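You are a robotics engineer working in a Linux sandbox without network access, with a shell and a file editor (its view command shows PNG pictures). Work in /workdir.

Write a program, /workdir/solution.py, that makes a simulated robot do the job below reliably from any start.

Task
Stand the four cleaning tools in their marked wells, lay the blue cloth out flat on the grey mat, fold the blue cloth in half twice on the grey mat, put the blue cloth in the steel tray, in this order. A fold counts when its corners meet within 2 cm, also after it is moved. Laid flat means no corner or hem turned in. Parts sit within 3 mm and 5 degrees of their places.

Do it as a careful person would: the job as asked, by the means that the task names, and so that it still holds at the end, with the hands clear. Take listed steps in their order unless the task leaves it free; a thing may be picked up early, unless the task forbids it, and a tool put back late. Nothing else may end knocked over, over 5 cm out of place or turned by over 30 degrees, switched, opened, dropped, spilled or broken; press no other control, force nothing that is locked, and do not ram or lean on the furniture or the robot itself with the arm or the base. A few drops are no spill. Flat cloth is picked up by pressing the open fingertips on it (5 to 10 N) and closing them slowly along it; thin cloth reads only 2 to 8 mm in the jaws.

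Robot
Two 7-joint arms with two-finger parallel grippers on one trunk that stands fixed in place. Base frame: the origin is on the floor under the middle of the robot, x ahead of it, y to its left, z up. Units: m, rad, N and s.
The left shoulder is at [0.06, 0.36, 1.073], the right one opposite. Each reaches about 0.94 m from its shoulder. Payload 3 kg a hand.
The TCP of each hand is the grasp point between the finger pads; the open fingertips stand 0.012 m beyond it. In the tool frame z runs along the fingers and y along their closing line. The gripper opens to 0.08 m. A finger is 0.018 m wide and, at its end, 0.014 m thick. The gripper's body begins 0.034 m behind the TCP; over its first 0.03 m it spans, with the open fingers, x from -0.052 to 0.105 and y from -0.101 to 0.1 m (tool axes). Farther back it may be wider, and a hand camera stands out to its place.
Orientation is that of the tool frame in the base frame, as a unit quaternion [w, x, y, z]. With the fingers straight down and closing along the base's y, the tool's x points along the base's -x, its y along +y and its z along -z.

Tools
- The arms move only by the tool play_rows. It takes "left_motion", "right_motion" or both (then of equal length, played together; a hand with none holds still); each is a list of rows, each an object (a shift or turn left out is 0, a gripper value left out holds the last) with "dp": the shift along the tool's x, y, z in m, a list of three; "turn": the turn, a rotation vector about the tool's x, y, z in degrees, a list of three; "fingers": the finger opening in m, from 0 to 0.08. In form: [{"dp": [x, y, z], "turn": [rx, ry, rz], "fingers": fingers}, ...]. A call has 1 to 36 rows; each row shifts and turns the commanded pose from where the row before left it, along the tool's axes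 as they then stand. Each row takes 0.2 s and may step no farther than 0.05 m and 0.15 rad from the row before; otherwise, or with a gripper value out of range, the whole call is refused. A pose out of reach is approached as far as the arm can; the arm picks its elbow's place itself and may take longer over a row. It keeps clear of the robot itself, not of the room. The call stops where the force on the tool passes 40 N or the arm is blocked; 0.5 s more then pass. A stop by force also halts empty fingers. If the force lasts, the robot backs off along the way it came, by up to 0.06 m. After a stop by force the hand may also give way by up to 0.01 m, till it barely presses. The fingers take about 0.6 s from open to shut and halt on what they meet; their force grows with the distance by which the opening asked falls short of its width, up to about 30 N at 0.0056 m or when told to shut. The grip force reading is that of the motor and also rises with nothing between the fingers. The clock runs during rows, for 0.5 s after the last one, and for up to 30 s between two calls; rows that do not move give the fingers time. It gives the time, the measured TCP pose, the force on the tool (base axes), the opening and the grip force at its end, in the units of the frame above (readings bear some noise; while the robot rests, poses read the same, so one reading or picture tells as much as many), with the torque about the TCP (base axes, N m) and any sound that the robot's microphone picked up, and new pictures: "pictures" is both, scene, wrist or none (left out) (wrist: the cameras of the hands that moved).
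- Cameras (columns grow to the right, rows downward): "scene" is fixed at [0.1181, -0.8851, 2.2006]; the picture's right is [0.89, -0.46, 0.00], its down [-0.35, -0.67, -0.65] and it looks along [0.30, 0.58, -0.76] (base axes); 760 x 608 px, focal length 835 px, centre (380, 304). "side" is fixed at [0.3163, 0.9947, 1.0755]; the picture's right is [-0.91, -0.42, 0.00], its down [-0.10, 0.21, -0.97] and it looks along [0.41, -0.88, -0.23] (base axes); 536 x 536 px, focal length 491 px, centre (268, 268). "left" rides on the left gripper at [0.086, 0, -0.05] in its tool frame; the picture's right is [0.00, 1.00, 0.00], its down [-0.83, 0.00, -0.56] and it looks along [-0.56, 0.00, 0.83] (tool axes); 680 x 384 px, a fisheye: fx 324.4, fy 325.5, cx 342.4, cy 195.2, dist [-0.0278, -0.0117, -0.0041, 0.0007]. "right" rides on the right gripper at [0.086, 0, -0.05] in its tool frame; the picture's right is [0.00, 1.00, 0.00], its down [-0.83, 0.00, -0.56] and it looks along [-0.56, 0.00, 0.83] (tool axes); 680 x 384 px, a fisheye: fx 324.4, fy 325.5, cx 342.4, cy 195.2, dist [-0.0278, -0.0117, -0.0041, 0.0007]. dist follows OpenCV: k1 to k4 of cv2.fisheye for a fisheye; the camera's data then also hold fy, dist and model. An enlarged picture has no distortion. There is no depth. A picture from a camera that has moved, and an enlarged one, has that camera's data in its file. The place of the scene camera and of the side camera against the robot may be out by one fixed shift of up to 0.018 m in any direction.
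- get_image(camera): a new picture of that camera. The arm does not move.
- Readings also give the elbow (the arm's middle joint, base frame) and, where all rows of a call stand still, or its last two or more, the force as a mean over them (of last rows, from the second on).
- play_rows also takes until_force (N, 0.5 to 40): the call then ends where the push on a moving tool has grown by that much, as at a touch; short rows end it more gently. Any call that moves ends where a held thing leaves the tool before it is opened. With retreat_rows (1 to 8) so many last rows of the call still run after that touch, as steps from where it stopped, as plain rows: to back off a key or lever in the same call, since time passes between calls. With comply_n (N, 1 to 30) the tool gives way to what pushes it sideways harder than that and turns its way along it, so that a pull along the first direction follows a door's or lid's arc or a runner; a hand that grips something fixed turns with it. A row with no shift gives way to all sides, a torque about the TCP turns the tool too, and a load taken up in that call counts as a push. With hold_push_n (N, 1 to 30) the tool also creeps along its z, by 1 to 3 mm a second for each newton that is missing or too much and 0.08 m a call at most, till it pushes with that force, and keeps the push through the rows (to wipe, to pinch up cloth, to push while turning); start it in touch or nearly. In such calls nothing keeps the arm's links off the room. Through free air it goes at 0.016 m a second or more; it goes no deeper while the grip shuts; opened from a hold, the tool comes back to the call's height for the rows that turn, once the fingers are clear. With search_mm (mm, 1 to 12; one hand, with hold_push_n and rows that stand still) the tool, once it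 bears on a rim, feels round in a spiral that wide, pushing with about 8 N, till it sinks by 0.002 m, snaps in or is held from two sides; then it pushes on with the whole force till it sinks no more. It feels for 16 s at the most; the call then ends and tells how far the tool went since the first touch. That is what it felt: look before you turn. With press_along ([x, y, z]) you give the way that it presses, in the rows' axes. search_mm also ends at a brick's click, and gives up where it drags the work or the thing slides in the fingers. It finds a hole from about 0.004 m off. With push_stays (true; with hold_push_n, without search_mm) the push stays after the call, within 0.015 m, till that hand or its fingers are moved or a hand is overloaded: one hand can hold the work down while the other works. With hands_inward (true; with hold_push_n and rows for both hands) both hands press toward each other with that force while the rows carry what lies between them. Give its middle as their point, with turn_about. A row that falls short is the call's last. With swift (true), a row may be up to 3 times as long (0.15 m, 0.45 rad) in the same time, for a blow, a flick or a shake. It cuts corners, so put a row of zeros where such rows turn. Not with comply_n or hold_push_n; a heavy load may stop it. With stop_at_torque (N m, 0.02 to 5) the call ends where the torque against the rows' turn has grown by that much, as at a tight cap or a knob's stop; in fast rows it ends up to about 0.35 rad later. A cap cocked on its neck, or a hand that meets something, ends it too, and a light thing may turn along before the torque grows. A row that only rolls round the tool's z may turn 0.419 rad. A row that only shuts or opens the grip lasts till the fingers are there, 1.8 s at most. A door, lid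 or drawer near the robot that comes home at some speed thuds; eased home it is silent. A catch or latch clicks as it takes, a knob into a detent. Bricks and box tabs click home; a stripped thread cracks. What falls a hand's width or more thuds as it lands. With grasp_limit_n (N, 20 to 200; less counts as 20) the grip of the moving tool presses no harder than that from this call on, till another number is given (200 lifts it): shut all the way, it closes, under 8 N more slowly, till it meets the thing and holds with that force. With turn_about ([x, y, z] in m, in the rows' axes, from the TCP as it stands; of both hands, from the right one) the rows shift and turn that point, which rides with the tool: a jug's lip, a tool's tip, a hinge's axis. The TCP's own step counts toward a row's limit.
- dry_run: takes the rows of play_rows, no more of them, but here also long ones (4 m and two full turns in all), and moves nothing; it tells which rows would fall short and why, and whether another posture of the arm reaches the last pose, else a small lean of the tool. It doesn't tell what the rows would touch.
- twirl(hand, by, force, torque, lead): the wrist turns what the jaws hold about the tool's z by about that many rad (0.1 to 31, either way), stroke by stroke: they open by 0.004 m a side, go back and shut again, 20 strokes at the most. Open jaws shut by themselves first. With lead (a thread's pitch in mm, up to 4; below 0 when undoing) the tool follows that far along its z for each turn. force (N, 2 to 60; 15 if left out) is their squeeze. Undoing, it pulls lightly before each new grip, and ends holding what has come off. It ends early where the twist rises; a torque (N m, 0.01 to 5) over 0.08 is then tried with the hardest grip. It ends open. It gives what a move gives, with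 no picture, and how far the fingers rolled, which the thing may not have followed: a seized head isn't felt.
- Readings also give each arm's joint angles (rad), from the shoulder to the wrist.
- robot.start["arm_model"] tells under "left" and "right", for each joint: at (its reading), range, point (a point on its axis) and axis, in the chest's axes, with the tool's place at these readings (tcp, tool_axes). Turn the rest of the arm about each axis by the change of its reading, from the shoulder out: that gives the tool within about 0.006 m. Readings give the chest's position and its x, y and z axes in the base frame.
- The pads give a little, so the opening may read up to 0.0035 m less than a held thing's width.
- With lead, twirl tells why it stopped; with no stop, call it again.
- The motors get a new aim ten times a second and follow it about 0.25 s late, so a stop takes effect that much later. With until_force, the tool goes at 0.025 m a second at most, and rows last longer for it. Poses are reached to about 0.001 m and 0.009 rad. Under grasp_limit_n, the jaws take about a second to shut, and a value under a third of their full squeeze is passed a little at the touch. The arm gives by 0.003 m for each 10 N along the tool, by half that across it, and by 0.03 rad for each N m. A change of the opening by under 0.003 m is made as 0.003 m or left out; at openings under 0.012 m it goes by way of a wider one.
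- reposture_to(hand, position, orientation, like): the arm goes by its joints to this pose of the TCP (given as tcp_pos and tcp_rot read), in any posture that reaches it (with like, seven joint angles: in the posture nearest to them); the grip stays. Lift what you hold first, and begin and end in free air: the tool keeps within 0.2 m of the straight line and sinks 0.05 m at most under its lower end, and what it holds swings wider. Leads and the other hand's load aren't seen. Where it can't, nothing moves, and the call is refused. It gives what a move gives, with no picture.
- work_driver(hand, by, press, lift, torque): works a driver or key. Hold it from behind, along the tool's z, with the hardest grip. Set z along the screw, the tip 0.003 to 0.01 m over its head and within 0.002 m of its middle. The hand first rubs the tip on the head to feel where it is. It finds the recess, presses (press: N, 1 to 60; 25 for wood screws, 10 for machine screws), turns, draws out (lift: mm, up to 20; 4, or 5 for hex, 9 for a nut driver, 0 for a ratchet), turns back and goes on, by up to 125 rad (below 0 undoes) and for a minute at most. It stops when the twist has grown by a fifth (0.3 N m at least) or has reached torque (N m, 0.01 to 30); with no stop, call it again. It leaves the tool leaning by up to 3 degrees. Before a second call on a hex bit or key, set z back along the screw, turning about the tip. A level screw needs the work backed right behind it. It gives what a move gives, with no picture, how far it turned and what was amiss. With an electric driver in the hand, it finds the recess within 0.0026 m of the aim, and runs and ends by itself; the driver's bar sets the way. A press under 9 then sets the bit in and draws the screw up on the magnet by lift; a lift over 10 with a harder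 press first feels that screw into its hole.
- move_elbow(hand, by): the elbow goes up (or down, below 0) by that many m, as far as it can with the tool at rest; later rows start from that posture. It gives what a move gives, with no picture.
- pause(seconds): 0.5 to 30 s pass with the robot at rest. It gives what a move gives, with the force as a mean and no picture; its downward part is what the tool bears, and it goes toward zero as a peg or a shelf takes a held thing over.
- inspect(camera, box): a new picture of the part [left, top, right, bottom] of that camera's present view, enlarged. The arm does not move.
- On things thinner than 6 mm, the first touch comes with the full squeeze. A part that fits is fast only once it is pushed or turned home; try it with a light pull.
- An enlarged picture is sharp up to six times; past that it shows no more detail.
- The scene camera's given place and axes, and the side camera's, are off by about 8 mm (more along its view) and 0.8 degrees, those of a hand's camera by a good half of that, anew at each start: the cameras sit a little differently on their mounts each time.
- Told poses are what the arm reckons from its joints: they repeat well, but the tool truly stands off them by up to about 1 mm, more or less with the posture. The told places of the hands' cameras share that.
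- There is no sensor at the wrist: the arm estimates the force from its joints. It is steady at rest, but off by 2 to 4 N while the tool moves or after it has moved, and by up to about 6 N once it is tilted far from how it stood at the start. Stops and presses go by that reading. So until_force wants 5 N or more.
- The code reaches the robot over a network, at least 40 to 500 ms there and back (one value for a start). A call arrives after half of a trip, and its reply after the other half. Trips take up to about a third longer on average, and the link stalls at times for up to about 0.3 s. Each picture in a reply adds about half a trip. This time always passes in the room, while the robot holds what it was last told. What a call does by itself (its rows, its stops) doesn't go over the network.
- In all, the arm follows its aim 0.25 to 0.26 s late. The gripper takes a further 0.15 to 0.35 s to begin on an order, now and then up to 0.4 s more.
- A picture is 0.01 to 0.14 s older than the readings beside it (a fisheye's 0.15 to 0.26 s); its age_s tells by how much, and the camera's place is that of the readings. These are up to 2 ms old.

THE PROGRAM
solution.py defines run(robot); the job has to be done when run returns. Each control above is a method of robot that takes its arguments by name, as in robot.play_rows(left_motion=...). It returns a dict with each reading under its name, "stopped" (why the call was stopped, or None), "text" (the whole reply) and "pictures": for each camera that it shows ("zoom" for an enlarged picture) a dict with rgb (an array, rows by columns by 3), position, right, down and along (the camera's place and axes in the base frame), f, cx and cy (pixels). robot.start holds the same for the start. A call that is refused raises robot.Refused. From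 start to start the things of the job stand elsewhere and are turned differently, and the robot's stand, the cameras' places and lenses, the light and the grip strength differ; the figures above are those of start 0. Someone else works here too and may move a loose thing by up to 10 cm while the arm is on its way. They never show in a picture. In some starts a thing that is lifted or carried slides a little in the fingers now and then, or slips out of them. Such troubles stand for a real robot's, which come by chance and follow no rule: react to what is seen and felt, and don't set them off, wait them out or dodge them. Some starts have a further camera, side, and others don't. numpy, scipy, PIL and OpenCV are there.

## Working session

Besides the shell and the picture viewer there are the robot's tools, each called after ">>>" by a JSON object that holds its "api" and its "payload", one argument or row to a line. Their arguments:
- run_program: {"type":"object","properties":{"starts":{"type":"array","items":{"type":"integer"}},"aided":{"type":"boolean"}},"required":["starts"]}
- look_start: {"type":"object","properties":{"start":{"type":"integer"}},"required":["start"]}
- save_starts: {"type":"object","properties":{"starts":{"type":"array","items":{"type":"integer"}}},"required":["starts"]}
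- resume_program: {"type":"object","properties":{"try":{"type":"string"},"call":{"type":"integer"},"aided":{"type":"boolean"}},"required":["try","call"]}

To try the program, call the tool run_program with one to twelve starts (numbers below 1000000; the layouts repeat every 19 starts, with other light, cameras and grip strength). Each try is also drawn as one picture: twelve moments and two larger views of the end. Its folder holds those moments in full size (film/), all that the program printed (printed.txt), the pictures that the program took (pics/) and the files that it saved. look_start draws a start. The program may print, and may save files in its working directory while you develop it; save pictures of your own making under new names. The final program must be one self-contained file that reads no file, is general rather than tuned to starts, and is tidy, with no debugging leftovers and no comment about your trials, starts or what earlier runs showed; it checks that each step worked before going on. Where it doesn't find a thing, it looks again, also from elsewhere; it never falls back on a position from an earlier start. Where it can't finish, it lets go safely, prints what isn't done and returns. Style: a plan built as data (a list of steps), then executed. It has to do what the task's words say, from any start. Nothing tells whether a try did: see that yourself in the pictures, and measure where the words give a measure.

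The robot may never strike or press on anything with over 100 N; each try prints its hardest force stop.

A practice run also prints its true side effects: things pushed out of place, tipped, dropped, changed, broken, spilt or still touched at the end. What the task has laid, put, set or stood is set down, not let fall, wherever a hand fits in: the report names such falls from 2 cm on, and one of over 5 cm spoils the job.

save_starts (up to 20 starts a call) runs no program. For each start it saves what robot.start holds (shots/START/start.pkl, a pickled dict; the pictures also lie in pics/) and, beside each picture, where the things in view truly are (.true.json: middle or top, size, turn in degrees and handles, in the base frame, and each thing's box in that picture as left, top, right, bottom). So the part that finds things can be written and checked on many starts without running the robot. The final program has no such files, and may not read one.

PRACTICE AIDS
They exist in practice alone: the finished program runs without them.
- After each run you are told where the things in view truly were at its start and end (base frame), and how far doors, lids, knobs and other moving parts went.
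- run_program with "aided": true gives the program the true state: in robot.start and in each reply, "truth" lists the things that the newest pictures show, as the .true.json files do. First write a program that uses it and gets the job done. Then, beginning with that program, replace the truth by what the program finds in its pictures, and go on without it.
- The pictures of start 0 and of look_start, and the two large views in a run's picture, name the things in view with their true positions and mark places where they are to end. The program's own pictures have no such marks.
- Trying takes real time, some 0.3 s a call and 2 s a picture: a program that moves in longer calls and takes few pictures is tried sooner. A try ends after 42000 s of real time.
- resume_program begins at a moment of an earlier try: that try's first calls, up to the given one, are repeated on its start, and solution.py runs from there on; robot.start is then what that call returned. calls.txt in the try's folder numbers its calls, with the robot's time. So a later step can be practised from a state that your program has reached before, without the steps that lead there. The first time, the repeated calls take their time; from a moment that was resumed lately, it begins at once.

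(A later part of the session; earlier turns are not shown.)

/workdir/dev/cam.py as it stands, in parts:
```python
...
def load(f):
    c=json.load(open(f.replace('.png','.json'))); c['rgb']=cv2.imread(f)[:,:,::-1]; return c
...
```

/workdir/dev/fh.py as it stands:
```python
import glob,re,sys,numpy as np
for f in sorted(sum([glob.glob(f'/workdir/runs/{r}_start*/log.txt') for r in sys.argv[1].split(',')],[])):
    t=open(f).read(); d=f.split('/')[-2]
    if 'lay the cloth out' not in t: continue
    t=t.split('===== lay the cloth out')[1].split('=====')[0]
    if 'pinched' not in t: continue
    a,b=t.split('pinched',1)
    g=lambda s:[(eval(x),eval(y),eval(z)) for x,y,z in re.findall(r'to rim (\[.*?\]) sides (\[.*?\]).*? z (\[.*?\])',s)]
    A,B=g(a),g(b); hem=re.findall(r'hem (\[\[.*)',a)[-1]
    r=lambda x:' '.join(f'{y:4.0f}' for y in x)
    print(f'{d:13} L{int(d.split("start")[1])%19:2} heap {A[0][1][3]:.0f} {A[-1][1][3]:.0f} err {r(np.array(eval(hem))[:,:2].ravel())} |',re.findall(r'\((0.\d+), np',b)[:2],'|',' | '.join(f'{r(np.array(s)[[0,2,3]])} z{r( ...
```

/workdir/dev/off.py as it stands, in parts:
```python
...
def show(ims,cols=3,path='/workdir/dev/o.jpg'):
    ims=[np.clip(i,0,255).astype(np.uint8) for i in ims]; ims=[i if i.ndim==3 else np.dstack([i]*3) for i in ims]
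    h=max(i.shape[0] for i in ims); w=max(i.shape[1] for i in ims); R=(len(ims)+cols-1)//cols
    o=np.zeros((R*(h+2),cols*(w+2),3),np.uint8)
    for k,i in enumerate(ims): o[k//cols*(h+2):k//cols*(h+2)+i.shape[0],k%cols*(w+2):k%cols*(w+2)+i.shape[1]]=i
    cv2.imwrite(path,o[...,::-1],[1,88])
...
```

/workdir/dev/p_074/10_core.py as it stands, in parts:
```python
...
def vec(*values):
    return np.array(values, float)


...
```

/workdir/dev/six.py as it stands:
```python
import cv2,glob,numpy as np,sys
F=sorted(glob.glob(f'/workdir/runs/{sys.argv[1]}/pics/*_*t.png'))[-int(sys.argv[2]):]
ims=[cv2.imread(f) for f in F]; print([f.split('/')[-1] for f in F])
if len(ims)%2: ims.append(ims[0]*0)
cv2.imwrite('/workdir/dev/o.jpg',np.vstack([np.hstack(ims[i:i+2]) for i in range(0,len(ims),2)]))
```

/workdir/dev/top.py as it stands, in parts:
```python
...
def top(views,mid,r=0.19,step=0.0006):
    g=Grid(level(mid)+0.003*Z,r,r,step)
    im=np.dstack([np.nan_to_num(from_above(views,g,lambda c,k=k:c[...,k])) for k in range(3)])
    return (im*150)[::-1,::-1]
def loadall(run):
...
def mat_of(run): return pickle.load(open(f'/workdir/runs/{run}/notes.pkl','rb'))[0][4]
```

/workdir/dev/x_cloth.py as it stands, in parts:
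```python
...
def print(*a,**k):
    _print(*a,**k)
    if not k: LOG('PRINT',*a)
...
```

View /workdir/runs/075_start75/film.png

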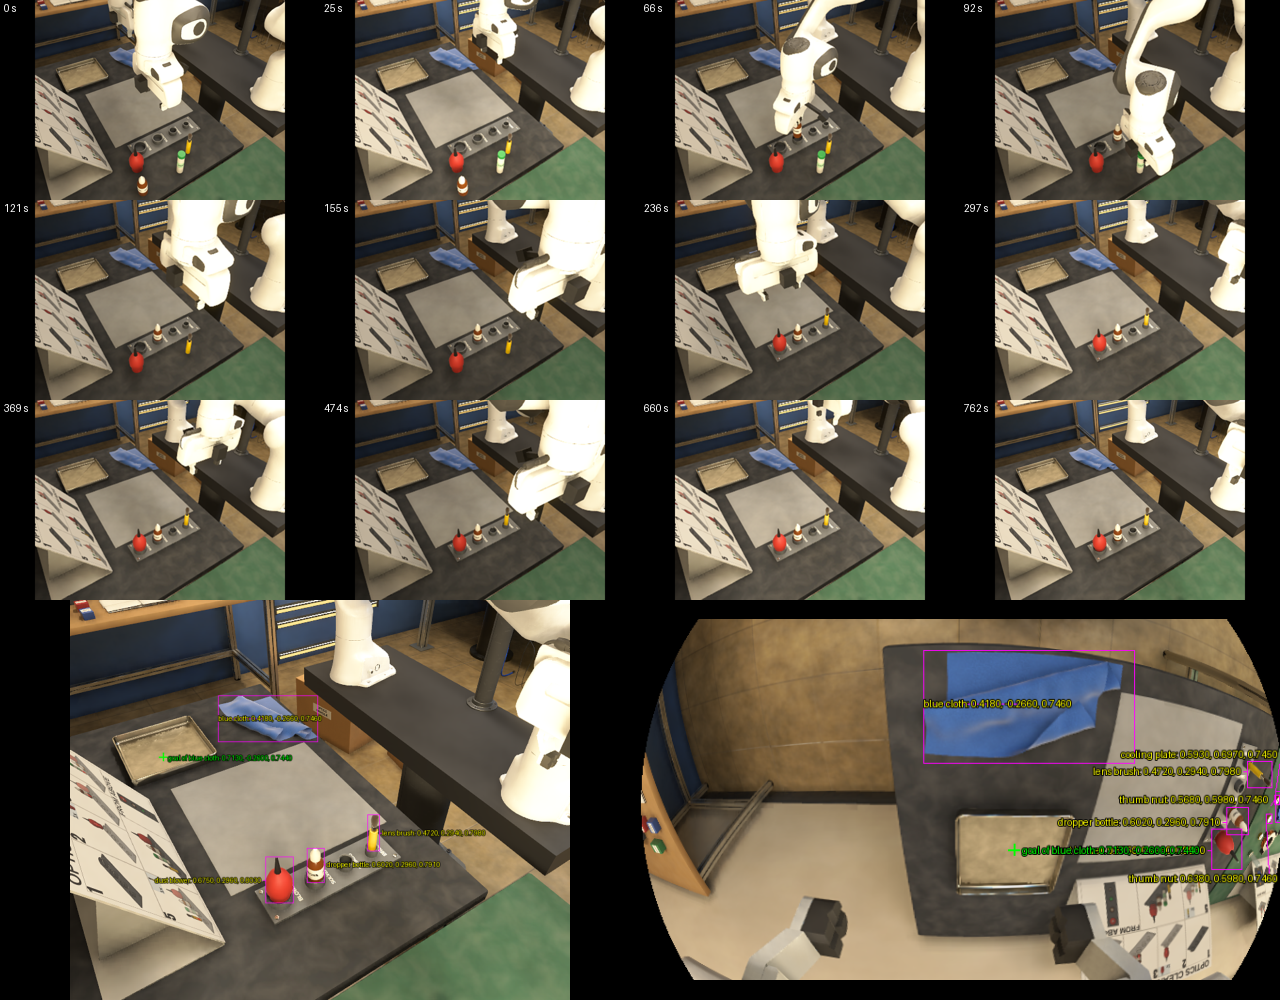

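```bash
cd /workdir; grep -l "left the tool" runs/0[3-7]*_start*/log.txt | while read f; do echo "$f: $(grep -n 'STOP.*left the tool' $f | head -2 | cut -c1-50 | tr '\n' ' ') | $(grep -c 'Not done' $f) $(sed -n '/set the right camera/{p;q}' $f | cut -c1-14)"; done | cut -c1-200; ls -d runs/0[3-7]*_start* | wc -l; sed -n 40,50p runs/075_start75/calls.txt; sed -n '/put the cloth in the tray/,$p' runs/075_start81/log.txt | cut -c1-250; tail -16 runs/075_start81/joints.txt;  python3 dev/six.py 075_start81 4
```

```text
runs/030_start6/log.txt: 38:[47 96s]    STOP stopped in row 4 (left hand):   | 0 
runs/032_start7/log.txt: 49:[80 145s]    STOP stopped in row 13 (left hand)  | 0 
runs/033_start18/log.txt: 89:[194 630s]    STOP stopped in row 4 (left hand) 121:[267 946s]    STOP stopped in row 4 (left hand  | 0 
runs/033_start6/log.txt: 106:[227 558s]    STOP stopped in row 5 (left hand 114:[246 607s]    STOP stopped in row 1 (left hand  | 0 
runs/034_start6/log.txt: 37:[62 145s]    STOP stopped in row 3 (left hand):  | 0 
runs/039_start19/log.txt: 9:[114 201s]    STOP stopped in row 9 (left hand):  | 0 [89 155s] ====
runs/039_start20/log.txt: 3:[66 137s]    STOP stopped in row 1 (left hand):  14:[142 301s]    STOP stopped in row 9 (left hand)  | 6 [117 243s] ===
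runs/039_start22/log.txt: 9:[114 198s]    STOP stopped in row 9 (left hand):  | 0 [89 152s] ====
runs/039_start23/log.txt: 5:[80 162s]    STOP stopped in row 4 (left hand):   | 8 [286 673s] PRI
runs/039_start25/log.txt: 11:[120 221s]    STOP stopped in row 9 (left hand)  | 6 [95 169s] ====
runs/039_start26/log.txt: 3:[63 129s]    STOP stopped in row 11 (left hand): 23:[166 345s]    STOP stopped in row 9 (left hand)  | 6 [112 228s] ===
runs/039_start27/log.txt: 4:[91 167s]    STOP stopped in row 3 (left hand):   | 0 [180 378s] ===
runs/039_start37/log.txt: 10:[115 231s]    STOP stopped in row 9 (left hand) 39:[172 380s]    STOP stopped in row 7 (left hand)  | 6 [89 176s] ====
runs/040_start39/log.txt: 3:[28 59s]    STOP stopped in row 3 (left hand): t 6:[62 123s]    STOP stopped in row 8 (left hand):   | 6 [160 319s] ===
runs/040_start44/log.txt: 14:[134 254s]    STOP stopped in row 9 (right hand  | 0 [89 165s] ====
runs/040_start46/log.txt: 3:[28 58s]    STOP stopped in row 3 (left hand): t 7:[64 146s]    STOP stopped in row 3 (left hand):   | 6 [154 304s] ===
runs/040_start48/log.txt: 3:[63 141s]    STOP stopped in row 13 (left hand):  | 0 [106 227s] ===
runs/040_start49/log.txt: 4:[45 96s]    STOP stopped in row 3 (left hand): t 19:[150 307s]    STOP stopped in row 9 (right hand  | 0 [105 209s] ===
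runs/041_start40/log.txt: 16:[66 153s]    STOP stopped in row 9 (right hand)  | 0 
runs/041_start44/log.txt: 46:[148 330s]    STOP stopped in row 9 (left hand)  | 0 
runs/041_start46/log.txt: 6:[40 82s]    STOP stopped in row 9 (right hand):   | 0 
runs/041_start47/log.txt: 16:[65 153s]    STOP stopped in row 9 (left hand): 47:[145 340s]    STOP stopped in row 9 (left hand)  | 0 
runs/041_start48/log.txt: 26:[94 222s]    STOP stopped in row 9 (left hand):  | 0 
runs/041_start49/log.txt: 6:[39 84s]    STOP stopped in row 9 (right hand):  27:[94 209s]    STOP stopped in row 9 (right hand)  | 0 
runs/042_start45/log.txt: 17:[67 139s]    STOP stopped in row 9 (right hand)  | 0 
runs/043_start45/log.txt: 6:[40 83s]    STOP stopped in row 9 (left hand): t  | 0 
runs/044_start46/log.txt: 14:[139 244s]    STOP stopped in row 9 (right hand  | 0 [89 152s] ====
runs/044_start49/log.txt: 17:[141 281s]    STOP stopped in row 9 (right hand  | 0 [89 172s] ====
runs/044_start53/log.txt: 11:[116 243s]    STOP stopped in row 9 (right hand  | 0 [89 186s] ====
runs/045_start49/log.txt: 9:[11 251s]    STOP stopped in row 2 (right hand):  | 0 
runs/050_start49/log.txt: 5:[39 86s]    STOP stopped in row 30 (left hand):   | 0 
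runs/053_start57/log.txt: 3:[63 109s]    STOP stopped in row 12 (left hand):  | 8 [106 184s] ===
runs/053_start58/log.txt: 9:[115 205s]    STOP stopped in row 33 (right hand  | 0 [89 156s] ====
runs/053_start59/log.txt: 9:[116 204s]    STOP stopped in row 34 (right hand  | 0 [89 153s] ====
runs/053_start60/log.txt: 9:[114 235s]    STOP stopped in row 34 (right hand 15:[135 295s]    STOP stopped in row 9 (right hand  | 0 [89 180s] ====
runs/053_start63/log.txt: 3:[45 86s]    STOP stopped in row 3 (left hand): t  | 0 [105 196s] ===
runs/053_start64/log.txt: 16:[142 261s]    STOP stopped in row 9 (right hand  | 0 [95 160s] ====
runs/058_start87/log.txt: 5:[50 100s]    STOP stopped in row 33 (right hand)  | 0 
runs/059_start106/log.txt: 5:[43 87s]    STOP stopped in row 27 (right hand):  | 0 
runs/059_start125/log.txt: 5:[45 83s]    STOP stopped in row 26 (left hand):   | 0 
runs/059_start163/log.txt: 5:[45 88s]    STOP stopped in row 26 (right hand):  | 0 
runs/059_start49/log.txt: 5:[45 94s]    STOP stopped in row 27 (right hand):  | 0 
runs/059_start68/log.txt: 5:[48 102s]    STOP stopped in row 27 (left hand):  | 0 
runs/059_start87/log.txt: 5:[44 90s]    STOP stopped in row 26 (right hand):  | 0 
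runs/060_start49/log.txt: 1:[18 119s]    STOP stopped in row 1 (right hand):  | 0 
runs/061_start106/log.txt: 5:[43 88s]    STOP stopped in row 31 (left hand):   | 0 
runs/061_start11/log.txt: 5:[46 85s]    STOP stopped in row 28 (left hand):   | 0 
runs/061_start125/log.txt: 5:[44 86s]    STOP stopped in row 26 (right hand):  | 0 
runs/061_start144/log.txt: 5:[48 92s]    STOP stopped in row 32 (left hand):   | 0 
runs/061_start87/log.txt: 5:[44 91s]    STOP stopped in row 31 (left hand):   | 0 
runs/062_start106/log.txt: 5:[44 90s]    STOP stopped in row 30 (left hand):   | 0 
runs/063_start30/log.txt: 7:[48 100s]    STOP stopped in row 34 (right hand)  | 0 
runs/065_start163/log.txt: 5:[63 116s]    STOP stopped in row 9 (left hand):  22:[161 305s]    STOP stopped in row 9 (left hand)  | 0 [106 191s] ===
runs/065_start66/log.txt: 11:[115 203s]    STOP stopped in row 34 (right han  | 0 [89 153s] ====
runs/065_start67/log.txt: 10:[115 215s]    STOP stopped in row 33 (right han  | 0 [89 164s] ====
runs/065_start72/log.txt: 12:[115 224s]    STOP stopped in row 35 (right han  | 0 [89 171s] ====
runs/065_start73/log.txt: 22:[140 268s]    STOP stopped in row 34 (left hand  | 8 [89 156s] ====
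runs/075_start75/log.txt: 3:[46 95s]    STOP stopped in row 8 (left hand): t  | 10 [317 762s] PRI
runs/075_start76/log.txt: 12:[121 205s]    STOP stopped in row 33 (right han  | 0 [95 158s] ====
runs/075_start77/log.txt: 13:[128 212s]    STOP stopped in row 34 (right han  | 0 [101 163s] ===
runs/075_start78/log.txt: 11:[114 200s]    STOP stopped in row 33 (right han  | 0 [89 154s] ====
runs/075_start79/log.txt: 11:[115 204s]    STOP stopped in row 34 (right han 17:[137 256s]    STOP stopped in row 9 (left hand)  | 0 [89 154s] ====
runs/075_start84/log.txt: 3:[63 107s]    STOP stopped in row 11 (left hand):  | 0 [150 275s] ===
221
40 86.8 s play_rows
41 88.7 s play_rows
42 89.6 s play_rows
43 92.5 s play_rows
44 93.9 s play_rows
45 95.3 s play_rows
46 98.0 s play_rows
47 99.6 s play_rows
48 100.8 s play_rows
49 105.2 s play_rows
50 106.2 s play_rows
[188 364s] ===== put the cloth in the tray
[190 368s] find_tray ((V190), [ 0.7125 -0.2102  0.    ]) -> ([ 0.7125 -0.2122  0.    ], 0) 
[192 374s] find_cloth (V192) O(mid [ 0.4986 -0.3588] turn 32.0 size [157.2, 144.8] area 0.272 whole True) | true corners to rim [-1.0, 0.9, -0.0, -0.9] sides [2.2, 23.0, 17.5, 7.1] diag [22.5, 6.7] z [-3.0, -2.0, 1.0, 2.0]
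[192 374s] NOTE (packet) | true [[488.0, -447.0, -3.0], [488.0, -445.0, -2.0], [467.0, -454.0, 1.0], [483.0, -447.0, 2.0]]
[196 386s] clamp_corner () -> 0.1754 
[203 403s] find_cloth (V203) O(mid [ 0.7301 -0.223 ] turn 0.0 size [172.8, 138.4] area 0.256 whole True) | true corners to rim [-0.3, 1.7, -3.6, 2.7] sides [10.4, 20.0, 17.7, 8.6] diag [10.5, 6.8] z [14.0, 12.0, 13.0, 18.0]
[203 403s] NOTE (packet) | true [[645.0, -164.0, 14.0], [647.0, -174.0, 12.0], [648.0, -154.0, 13.0], [648.0, -171.0, 18.0]]
[203 403s] find_tray ((V203), [ 0.7125 -0.2102  0.    ]) -> ([ 0.7125 -0.2122  0.    ], 0) 
[203 403s] ===== settle the folded cloth in the tray
[203 403s] ===== take the hands away
[204 407s] PRINT The job is done.
[204 407s] PRINT END gap 20.0
189 play_rows [0.35, -0.8, -0.53, 2.84, -0.43, 1.08, -0.61] [-1.46, -0.98, 1.47, 2.1, 1.12, 1.12, -0.42]
190 play_rows [0.35, -0.8, -0.53, 2.84, -0.43, 1.08, -0.61] [-1.46, -0.98, 1.47, 2.1, 1.12, 1.11, -0.42]
191 play_rows [0.35, -0.8, -0.53, 2.84, -0.43, 1.08, -0.61] [-1.16, -0.77, 1.17, 2.61, 0.65, 0.98, -2.08]
192 play_rows [0.35, -0.8, -0.53, 2.84, -0.43, 1.08, -0.61] [-1.16, -0.77, 1.17, 2.61, 0.65, 0.98, -2.08]
193 reposture_to [0.35, -0.8, -0.53, 2.84, -0.43, 1.08, -0.61] [-2.18, 1.35, 1.39, 2.34, -0.22, 1.15, -3.31]
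194 play_rows [0.35, -0.8, -0.53, 2.84, -0.43, 1.08, -0.61] [-1.9, 1.54, 0.98, 2.29, -0.46, 0.82, -3.45]
195 play_rows [0.35, -0.8, -0.53, 2.84, -0.43, 1.08, -0.61] [-1.91, 1.54, 0.98, 2.29, -0.46, 0.83, -3.45]
196 play_rows [0.35, -0.8, -0.53, 2.84, -0.43, 1.08, -0.61] [-1.86, 1.23, 1.48, 2.66, -0.38, 0.57, -2.94]
197 play_rows [0.35, -0.8, -0.53, 2.84, -0.43, 1.08, -0.61] [1.3, 1.23, -1.04, 1.82, 1.13, 0.74, -1.01]
198 play_rows [0.35, -0.8, -0.53, 2.84, -0.43, 1.08, -0.61] [1.3, 1.21, -1.04, 1.82, 1.15, 0.77, -1.03]
199 play_rows [0.35, -0.8, -0.53, 2.84, -0.43, 1.08, -0.61] [1.3, 1.21, -1.04, 1.82, 1.15, 0.77, -1.03]
200 play_rows [0.35, -0.8, -0.53, 2.84, -0.43, 1.08, -0.61] [1.43, 1.12, -1.14, 1.92, 1.08, 0.83, -0.98]
201 play_rows [0.35, -0.8, -0.53, 2.84, -0.43, 1.08, -0.61] [1.47, 1.05, -1.2, 1.93, 1.0, 0.88, -0.96]
202 play_rows [0.35, -0.8, -0.53, 2.84, -0.43, 1.08, -0.61] [1.55, 0.89, -1.54, 2.0, 0.94, 1.28, -0.34]
203 play_rows [0.35, -0.8, -0.53, 2.84, -0.43, 1.08, -0.61] [1.55, 0.89, -1.54, 2.0, 0.94, 1.28, -0.34]
204 play_rows [0.35, -0.8, -0.54, 2.84, -0.43, 1.08, -0.61] [2.23, 0.93, -2.15, 2.66, 0.8, 1.23, -1.28]
['225_right.png', '227_right.png', '229_right.png', '241_right.png']
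```

View /workdir/dev/o.jpg

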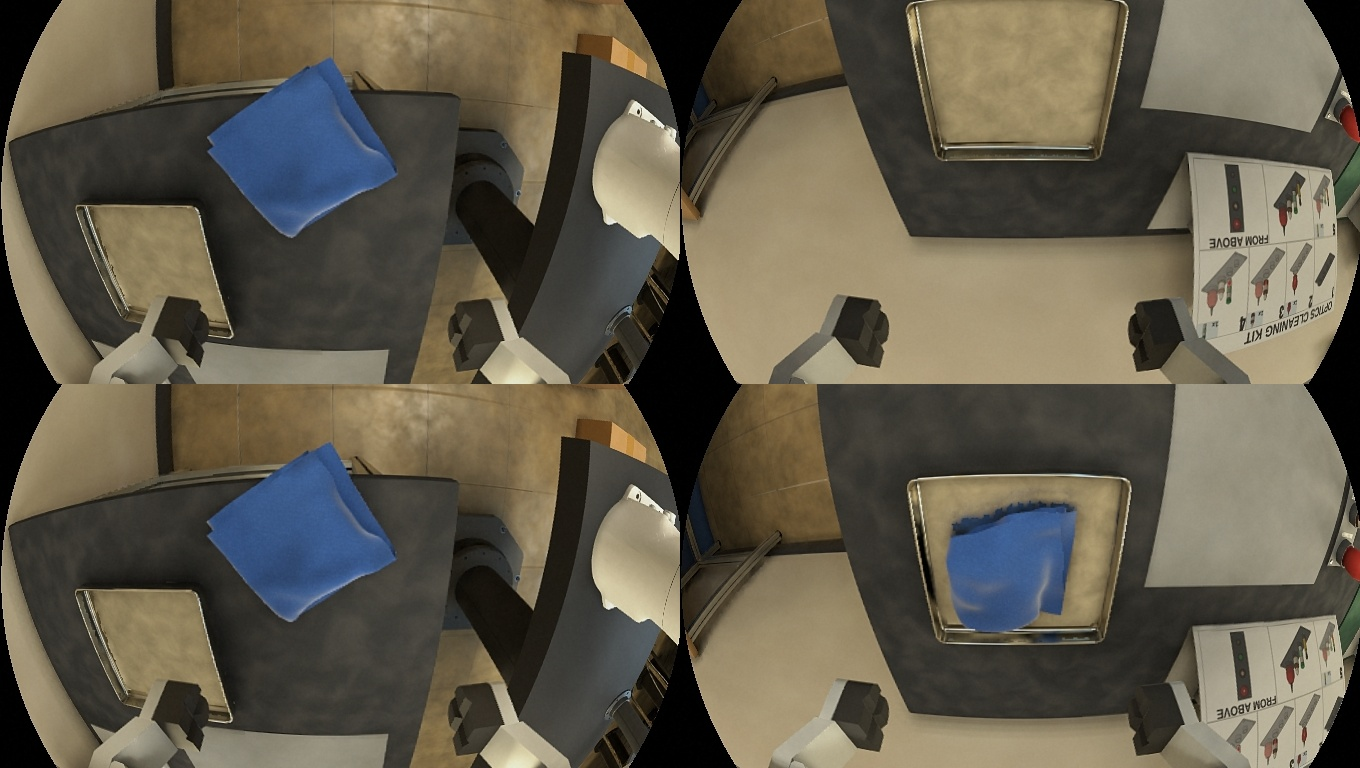

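```bash
cd /workdir; grep -E "NOTE|pinched|off_mid" runs/075_start81/log.txt | cut -c1-200; cd dev; python3 fl.py 075; python3 f90.py 075; python3 fh.py 075
```

```text
[125 231s]    pinched [(0.0021, np.float64(0.014)), (0.0021, np.float64(0.014))]
[142 263s] NOTE (flat, True, 0.9650) | true [[416.0, -46.0, 3.0], [684.0, -45.0, 3.0], [684.0, 231.0, 3.0], [413.0, 226.0, 3.0]]
[146 277s]    pinched [(0.0021, np.float64(0.016)), (0.0021, np.float64(0.0155))]
[147 277s] off_middle (left) -> 0.0070 
[148 278s] off_middle (right) -> 0.0010 
[154 294s] NOTE (half) | true [[539.0, -51.0, 5.0], [538.0, -52.0, 6.0], [544.0, 226.0, 7.0], [540.0, 223.0, 6.0]]
[158 304s]    pinched [(0.0036, np.float64(0.016))]
[168 323s] NOTE (packet) | true [[540.0, -48.0, 3.0], [538.0, -47.0, 4.0], [533.0, -70.0, 5.0], [532.0, -50.0, 12.0]]
[177 342s] NOTE (packet) | true [[540.0, -48.0, 3.0], [539.0, -47.0, 4.0], [534.0, -69.0, 5.0], [535.0, -51.0, 7.0]]
[188 364s] NOTE (packet) | true [[488.0, -447.0, -3.0], [488.0, -445.0, -2.0], [467.0, -454.0, 1.0], [483.0, -447.0, 2.0]]
[192 374s] NOTE (packet) | true [[488.0, -447.0, -3.0], [488.0, -445.0, -2.0], [467.0, -454.0, 1.0], [483.0, -447.0, 2.0]]
[203 403s] NOTE (packet) | true [[645.0, -164.0, 14.0], [647.0, -174.0, 12.0], [648.0, -154.0, 13.0], [648.0, -171.0, 18.0]]
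075_start76     265  270 | -264    0 -269   -5 |    1    1   -5    1 |    1    1    2    1    0    7 |    4   -0    5    3    7   14 |    3   16 |
075_start77     265  272 | -263    1 -269   -7 |    1    1   -4   -1 |    1    1    5  -10    0   -2 |    4   -1    6   -8    5    3 |    4   11 |
075_start78     266  273 | -263   -1 -270   -8 |    0    1   -4   -2 |    0    1    0   -1   -3    6 |    4   -1    3    2    6   12 |    2   14 |
075_start79     266  273 | -265    4 -265   -4 |    0    2   -6   -1 |    1    2    7   -8    2    0 |    4   -1    7   -7    9    5 |    3   12 |
075_start80     264  271 | -264    3 -266   -4 |    2    2   -5    1 |    3    1    5    0    3    7 |    4   -2    4    2    8   13 |   -1   16 |
075_start81     271  274 | -266   -2 -269   -6 |    1    1   -4   -3 |    2   -1   -5  -23   -6   -3 |    2  -10   -1  -20   -1   -3 |    4   20 |
075_start82     266  272 | -264    1 -268   -4 |    0    1   -5    0 |    1    1    3   -8   -2   -1 |    3   -1    3   -3    5    7 |    3   10 |
075_start83     266  270 | -264    1 -267   -4 |    0    0   -2   -1 |    0    0    2   -2   -1    6 |    2   -3    2   -1    2   12 |    3   15 |
075_start84     264  271 | -265    1 -267   -6 |    0    0   -5    0 |    1   -1   -5   -5  -10    4 |    3   -2   -1   -2   -0   13 |    2   15 |
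075_start85     266  272 | -264   -3 -268   -9 |    0    0   -5   -3 |    1   -1   -3  -12   -6   -4 |    4   -4   -2   -9   -1    1 |    2   10 |
075_start86     267  273 | -265   -1 -268   -6 |    1    0   -4    1 |    2    0    4   -9    1   -3 |    2   -2    4   -7    5    2 |    4    9 |
mean           265.5 271.7 | -264.0  0.6 -267.7 -5.7 |  0.5  0.8 -4.5 -0.5 |  1.1  0.5  2.0 -5.4 -1.6  2.0 |  3.4 -1.7  3.1 -3.0  4.6  8.2 |  2.5 12.9 |
sd              0.8  0.9 |  0.7  1.8  1.3  1.8 |  0.7  0.7  1.0  1.3 |  0.8  0.9  3.5  4.4  3.7  4.2 |  0.8  1.1  2.7  4.3  3.1  4.9 |  1.4  2.4 |
075_start81   3.6 | @90  -11 -119   96 | laid C2-C1   -4  -23    1 C3-C1   -6   -3    8 | C0-C1    2   -1 | size  149  155 | gap 20
075_start82   3.8 | @90  -10 -113  103 | laid C2-C1    3   -8    0 C3-C1   -2   -1    5 | C0-C1    1    1 | size  146  147 | gap 10
075_start85   4.8 | @90  -10 -122   97 | laid C2-C1   -3  -12    2 C3-C1   -6   -4    7 | C0-C1    1   -1 | size  152  145 | gap 10
075_start86   5.4 | @90   -9 -117  102 | laid C2-C1    4   -9    0 C3-C1    1   -3    6 | C0-C1    2    0 | size  148  147 | gap 9
075_start78   5.4 | @90   -7 -121  100 | laid C2-C1    0   -1    1 C3-C1   -3    6    7 | C0-C1    0    1 | size  146  144 | gap 14
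075_start84   5.1 | @90   -6 -122  101 | laid C2-C1   -5   -5    4 C3-C1  -10    4    8 | C0-C1    1   -1 | size  146  142 | gap 15
075_start76   5.5 | @90   -5 -122  102 | laid C2-C1    2    1    1 C3-C1   -0    7    6 | C0-C1    1    1 | size  146  146 | gap 16
075_start83   4.8 | @90   -4 -123  105 | laid C2-C1    2   -2    1 C3-C1   -1    6    5 | C0-C1    0    0 | size  146  141 | gap 15
075_start80   6.2 | @90   -4 -122  102 | laid C2-C1    5    0    3 C3-C1    3    7    6 | C0-C1    3    1 | size  148  146 | gap 16
075_start77   4.8 | @90   -4 -121  103 | laid C2-C1    5  -10    0 C3-C1    0   -2    5 | C0-C1    1    1 | size  148  149 | gap 11
075_start79   3.4 | @90   -2 -128  107 | laid C2-C1    7   -8   -1 C3-C1    2    0    7 | C0-C1    1    2 | size  148  152 | gap 12Traceback (most recent call last):
  File "/workdir/dev/fh.py", line 5, in <module>
    t=t.split('===== lay the cloth out')[1].split('=====')[0]
      ~~~~~~~~~~~~~~~~~~~~~~~~~~~~~~~~~~^^^
IndexError: list index out of range
```

```bash
cd /workdir; sed -n 1,110p dev/p/30_tools.py; grep -n "WELL_RIM\b.*=\|WELL_FLOOR.*=" dev/p/*.py | head -3; cat dev/x_tools.py | head -30
```

```text
# ---------------------------------------------------------------------------- finding tools and wells

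@dataclass(frozen=True)
class Paint:
    """A colour by its hue, and by its ranges of saturation and brightness (the mat's is 1)."""
    hue: float
    leeway: float
    saturation: tuple
    light: tuple

    @property
    def weight(self):
        """How much it tells: white is found in many other places."""
        return 1.0 if self.saturation[0] else 0.35

    def likeness(self, colours):
        light = brightness(colours) + 1e-6
        red, green, blue = np.moveaxis(colours, -1, 0) / (3 * light)
        a, b = red - (green + blue) / 2, 0.866 * (green - blue)
        off = wrap(np.degrees(np.arctan2(b, a)) - self.hue) / self.leeway
        saturation = np.hypot(a, b)
        paler = (saturation - saturation.clip(*self.saturation)) / (0.012 + 0.12 * self.saturation[0])
        darker = np.log(light / light.clip(*self.light)) / 0.14
        return np.exp(-np.square(off * off) - paler * paler - darker * darker)


RED = Paint(3, 10, (0.28, 1), (0.18, 1.1))
BROWN = Paint(23, 11, (0.2, 1), (0.12, 0.8))
YELLOW = Paint(56, 18, (0.17, 1), (0.28, 1.5))
GREEN = Paint(131, 14, (0.18, 1), (0.22, 1.1))
MINT = Paint(130, 42, (0.04, 0.1), (0.55, 1.7))
WHITE = Paint(0, 999, (0, 0.055), (0.62, 2.5))


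@dataclass(frozen=True)
class Tool:
    """A round tool, as bands from its foot up: (top height, lower radius, upper radius, paint)."""
    name: str
    grip: float         # the height at which the fingers take it
    bands: tuple

    @property
    def length(self):
        return self.bands[-1][0]

    @property
    def foot_radius(self):
        return self.bands[0][1]

    @property
    def opening(self):
        """How far the fingers open to pass down on both sides of it."""
        return 2 * self.radius_above(self.grip - FINGERTIP) + 0.016

    @property
    def mark(self):
        """The most colourful of its paints."""
        return max((band[3] for band in self.bands if band[3]), key=lambda paint: paint.saturation)

    def slices(self, step):
        """(height, radius, slope of the wall, paint) all along the tool."""
        bottom = 0
        for top, lower, upper, paint in self.bands:
            count, slope = int((top - bottom) / step) + 1, (upper - lower) / (top - bottom)
            for rise in (top - bottom) * (np.arange(count) + 0.5) / count:
                yield bottom + rise, lower + slope * rise, slope, paint
            bottom = top

    def rings(self):
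        """(height, radius, paint, 1 if the paint lies above and else -1) where the colour changes."""
        yield 0.0013, self.foot_radius, self.bands[0][3], 1
        for (height, *_, below), (_, radius, _, above) in zip(self.bands, self.bands[1:]):
            if above is not below:
                yield (height, radius, below, -1) if above in (None, WHITE) else (height, radius, above, 1)

    def radius_above(self, height):
        return max(radius for at, radius, *_ in self.slices(0.002) if at > height)

    def radius_near(self, height):
        return max(radius for at, radius, *_ in self.slices(0.002) if abs(at - height) < 0.016)

    def surface(self, stance):
        """Points all over the tool, for keeping clear of it."""
        first = unit(np.cross(stance.axis, vec(0.3, 0.9, 0.3)))
        around = turned(np.outer(range(0, 360, 60), stance.axis)) @ first
        circles = [part[:2] for part in self.slices(0.008)] + [(self.length, self.bands[-1][2])]
        return np.concatenate([stance.foot + height * stance.axis + radius * around for height, radius in circles])


TOOLS = (
    Tool("dust blower", 0.0925, (
        (0.020, 0.019, 0.019, RED), (0.027, 0.019, 0.0215, RED), (0.034, 0.0215, 0.023, RED),
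        (0.043, 0.023, 0.0237, RED), (0.052, 0.0237, 0.023, RED), (0.061, 0.023, 0.0205, RED),
        (0.070, 0.0205, 0.0157, RED), (0.078, 0.0157, 0.007, RED), (0.115, 0.0057, 0.002, None))),
    Tool("dropper bottle", 0.077, (
        (0.0245, 0.015, 0.015, BROWN), (0.0507, 0.0153, 0.0153, WHITE), (0.057, 0.015, 0.015, BROWN),
        (0.0653, 0.015, 0.009, BROWN), (0.078, 0.009, 0.009, WHITE), (0.090, 0.009, 0.003, WHITE))),
    Tool("swab tube", 0.090, (
        (0.0357, 0.011, 0.011, WHITE), (0.0606, 0.0113, 0.0113, MINT), (0.086, 0.011, 0.011, WHITE),
        (0.098, 0.012, 0.012, GREEN))),
    Tool("lens brush", 0.0725, (
        (0.064, 0.008, 0.008, YELLOW), (0.077, 0.0054, 0.0054, None), (0.092, 0.005, 0.0075, None),
        (0.103, 0.0075, 0.004, None))),
)
WELL_RIM = 0.024
WELL_FLOOR = 0.006
WELL_ROOM = 0.003       # from a tool's foot to the middle of its well's wall
WHOLE = (0, 1)          # the range of heights on a tool that takes in all of it


dev/p/30_tools.py:105:WELL_RIM = 0.024
dev/p/30_tools.py:106:WELL_FLOOR = 0.006
watch(globals(),'find_mat','calibrate','find_tool')
watch(Racking,'sight','feel_way','take','look_at_held','route','insert','rescue','recover')
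_fw=find_well
def find_well(v,t,c,*a):
    r=_fw(v,t,c,*a)
    if len(a)>2: LOG('   well',np.round((r[0]-c)[:2]*1e3,1),round(r[1],2))
    return r
_fl=fit_level
def fit_level(v,t,s,h=WHOLE,*a):
    r=_fl(v,t,s,h,*a)
    if h==(0,0.03): LOG('   foot',r.foot,'shift',np.round((r.foot-s.foot)[:2]*1e3,1))
    return r
_sf=Arms.set_fingers
def _sf2(s,h,o,**k):
    _sf(s,h,o,**k)
    if o==0: LOG('   fingers',o,'->',[(s.opening(x),s.reply[x+'_grasp_force']) for x in h],_f(s.pose(h[0])))
Arms.set_fingers=_sf2
def prelude(arms,scene,R):
    rng=np.random.default_rng(int(scene.mat[0]*1e6)); todo=[TOOLS[k] for k in rng.permutation(4)[:1]]; old=Racking.carry
    def carry(s,tool,held,end):
        if tool not in todo or not all(x.upright for x in scene.stances.values()): return old(s,tool,held,end)
        todo.remove(tool)
        start,via,goal=s.route(tool,held,end); arms.move({'left':start},0.015)
        legs=[int(apart(a.at,b.at)/0.02)+1 for a,b in ((start,via),(via,goal))]
        rows=arms.rows({'left':[via,goal]},legs); k=rng.integers(0,max(1,len(rows['left'])-3)); rows['left'][k]['fingers']=0.05
        arms.play(rows); LOG('TEST DROP',tool.name,k,len(rows['left'])); raise Trouble('test drop '+tool.name)
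    Racking.carry=carry
def main(robot):
    arms=Arms(robot); scene=Scene(); survey(arms,scene); LOG('bench',arms.bench_height,arms.mount); R=Racking(arms,scene); prelude(arms,scene,R)
    for k in range(6):
```

```bash
cd /workdir/dev; python3 - <<'E'
from top import *
ims=[]
for run in ('075_start81','075_start85','075_start83'):
    V=loadall(run); m=mat_of(run); S=pickle.load(open(f'/workdir/runs/{run}/notes.pkl','rb'))
    h=[s[1] for s in S if s[0]=='half'][-1]; P=[s[1] for s in S if s[0]=='packet']
    ims.append(top(V[h][:1],m+vec(-0.1,0.06,0),0.1,0.00045)*1.2)
    ims.append(top(V[P[0]],m+vec(-0.1,-0.1,0),0.1,0.00045)*1.2)
    ims.append(top(V[P[1]],m+vec(-0.1,-0.1,0),0.1,0.00045)*1.2)
show(ims,3)
E
```

```text
(no output)
```

View /workdir/dev/o.jpg

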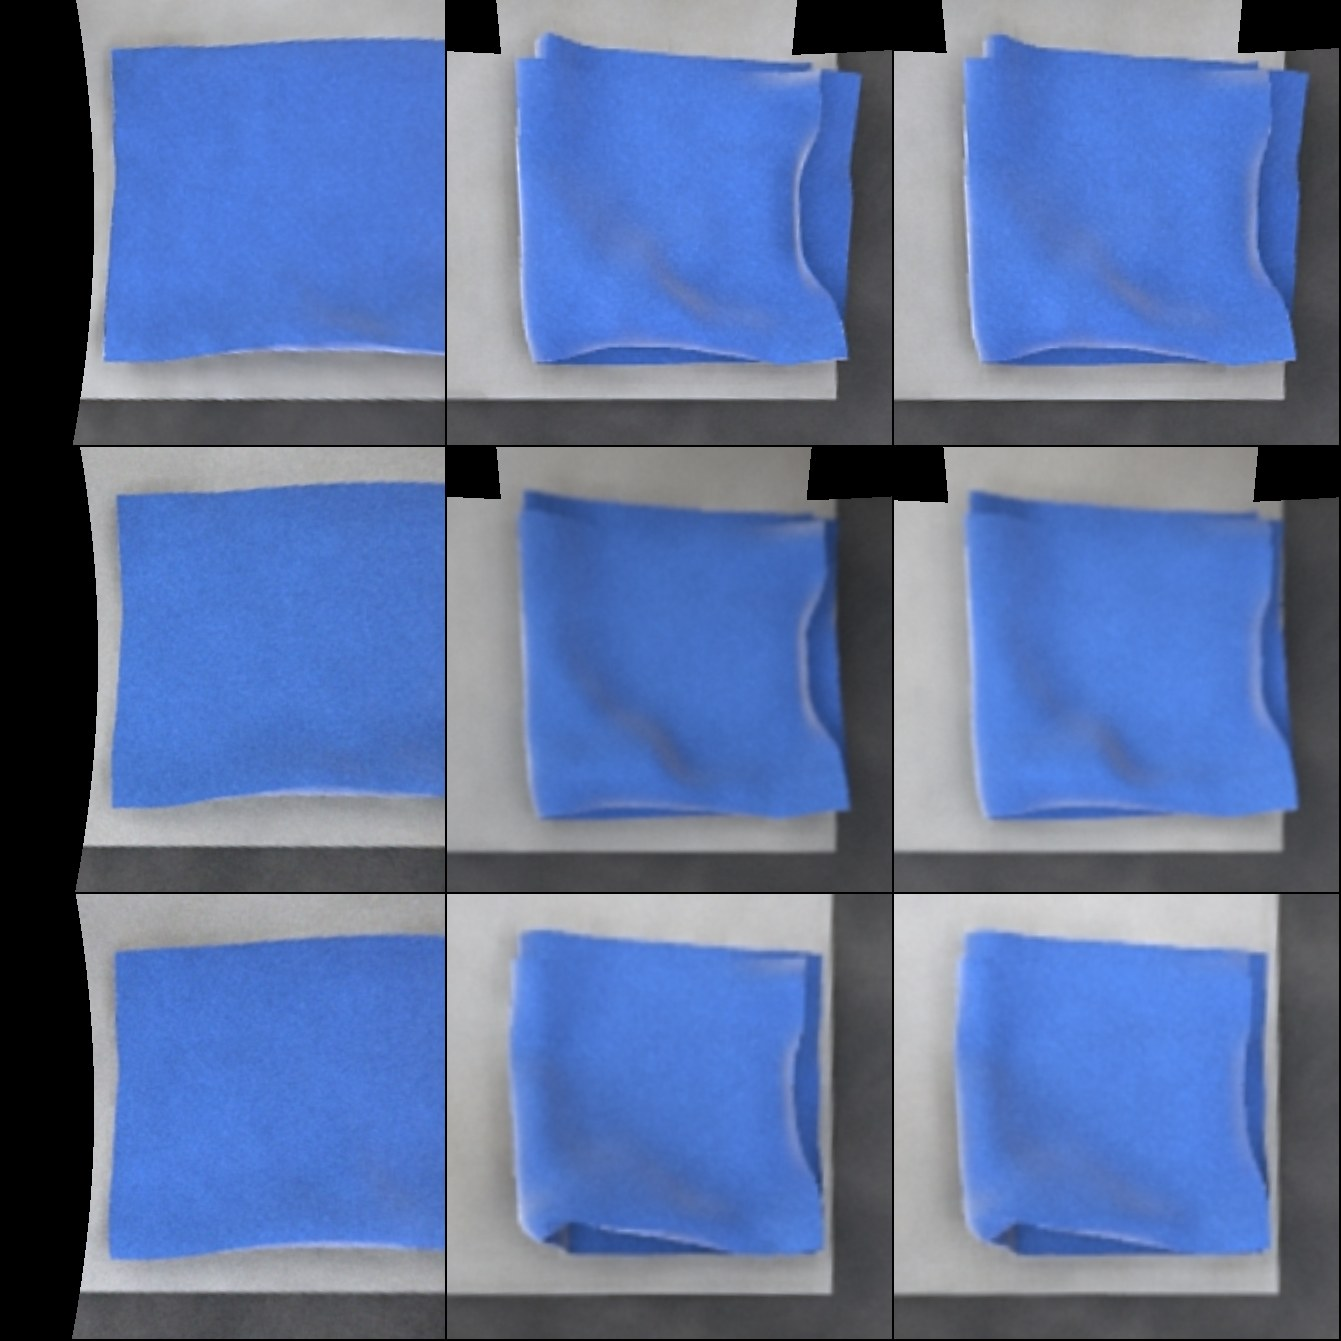

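```bash
cd /workdir; for s in 81 85 83 86; do sed -n '/in half again/,/NOTE/p' runs/075_start$s/log.txt | grep -m1 find_cloth | cut -c1-220; done; sed -n 154,168p runs/075_start81/joints.txt | cut -d']' -f1;  sed -n 154,168p runs/075_start81/calls.txt; cd dev; python3 - <<'E'
import pickle,numpy as np
V=pickle.load(open('/workdir/runs/075_start81/views.pkl','rb'))
for v in V:
    if 154<=v['n']<=168: print(v['n'],v['hand'],(np.array(v['truth']['blue cloth']['own_corners'])-[0,0,.74]).round(3).tolist())
E
```

```text
[160 307s] find_cloth (V160) O(mid [ 0.472  -0.0191] turn 0.0 size [138.4, 59.2] area 0.102 whole False) | true corners to rim [-1.8, -0.8, -95.5, -91.5] sides [1.4, 178.5, 5.0, 175.8] diag [179.1, 175.2] z [5.0, 6.0, 96
[152 313s] find_cloth (V152) O(mid [0.5714 0.0318] turn 0.0 size [138.4, 60.8] area 0.105 whole False) | true corners to rim [-4.9, -3.5, -87.8, -88.8] sides [1.7, 173.3, 8.1, 178.1] diag [174.7, 176.7] z [6.0, 7.0, 97.0
[160 318s] find_cloth (V160) O(mid [ 0.5228 -0.069 ] turn 0.0 size [139.2, 65.6] area 0.113 whole False) | true corners to rim [-4.0, -4.0, -85.2, -88.2] sides [1.0, 180.9, 7.6, 184.2] diag [181.4, 183.7] z [6.0, 7.0, 10
[152 309s] find_cloth (V152) O(mid [ 0.6262 -0.0675] turn 0.0 size [139.2, 64.8] area 0.111 whole False) | true corners to rim [-2.9, -2.0, -92.1, -92.1] sides [2.2, 184.4, 7.3, 186.4] diag [185.0, 185.7] z [6.0, 7.0, 10
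154 play_rows [0.55, -0.08, -0.07, 2.51, -0.01, 0.71, -1.09
155 play_rows [0.45, 0.08, -0.1, 2.6, 0.08, 0.46, 0.26
156 play_rows [0.39, 0.42, -0.02, 2.54, 0.2, 0.17, 0.16
157 play_rows [0.4, 0.43, -0.02, 2.54, 0.2, 0.16, 0.16
158 play_rows [0.44, 0.44, -0.02, 2.52, 0.2, 0.17, 0.2
159 play_rows [0.69, 0.26, -0.09, 2.41, 0.06, 0.48, 0.51
160 play_rows [0.68, 0.26, -0.09, 2.41, 0.06, 0.48, 0.51
161 play_rows [0.68, 0.26, -0.09, 2.41, 0.06, 0.48, 0.51
162 play_rows [0.78, 0.57, -0.04, 2.15, 0.05, 0.42, 0.67
163 play_rows [0.78, 0.57, -0.04, 2.15, 0.05, 0.42, 0.67
164 play_rows [0.85, 0.5, -0.04, 2.05, 0.04, 0.59, 0.75
165 play_rows [0.85, 0.37, -0.05, 2.05, 0.02, 0.72, 0.76
166 play_rows [0.36, -0.8, -0.53, 2.83, -0.43, 1.08, -0.61
167 play_rows [0.35, -0.8, -0.53, 2.83, -0.43, 1.08, -0.61
168 play_rows [0.35, -0.8, -0.53, 2.83, -0.43, 1.08, -0.61
154 294.2 s play_rows
155 297.6 s play_rows
156 299.2 s play_rows
157 300.6 s play_rows
158 303.8 s play_rows
159 306.4 s play_rows
160 307.3 s play_rows
161 309.4 s play_rows
162 311.6 s play_rows
163 312.8 s play_rows
164 315.4 s play_rows
165 316.6 s play_rows
166 319.6 s play_rows
167 321.9 s play_rows
168 322.7 s play_rows
154 left [[0.539, -0.051, 0.005], [0.538, -0.052, 0.006], [0.544, 0.226, 0.007], [0.54, 0.223, 0.006]]
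154 right [[0.539, -0.051, 0.005], [0.538, -0.052, 0.006], [0.544, 0.226, 0.007], [0.54, 0.223, 0.006]]
160 right [[0.539, -0.048, 0.005], [0.538, -0.048, 0.006], [0.531, 0.106, 0.096], [0.528, 0.102, 0.096]]
168 right [[0.54, -0.048, 0.003], [0.538, -0.047, 0.004], [0.533, -0.07, 0.005], [0.532, -0.05, 0.012]]
```

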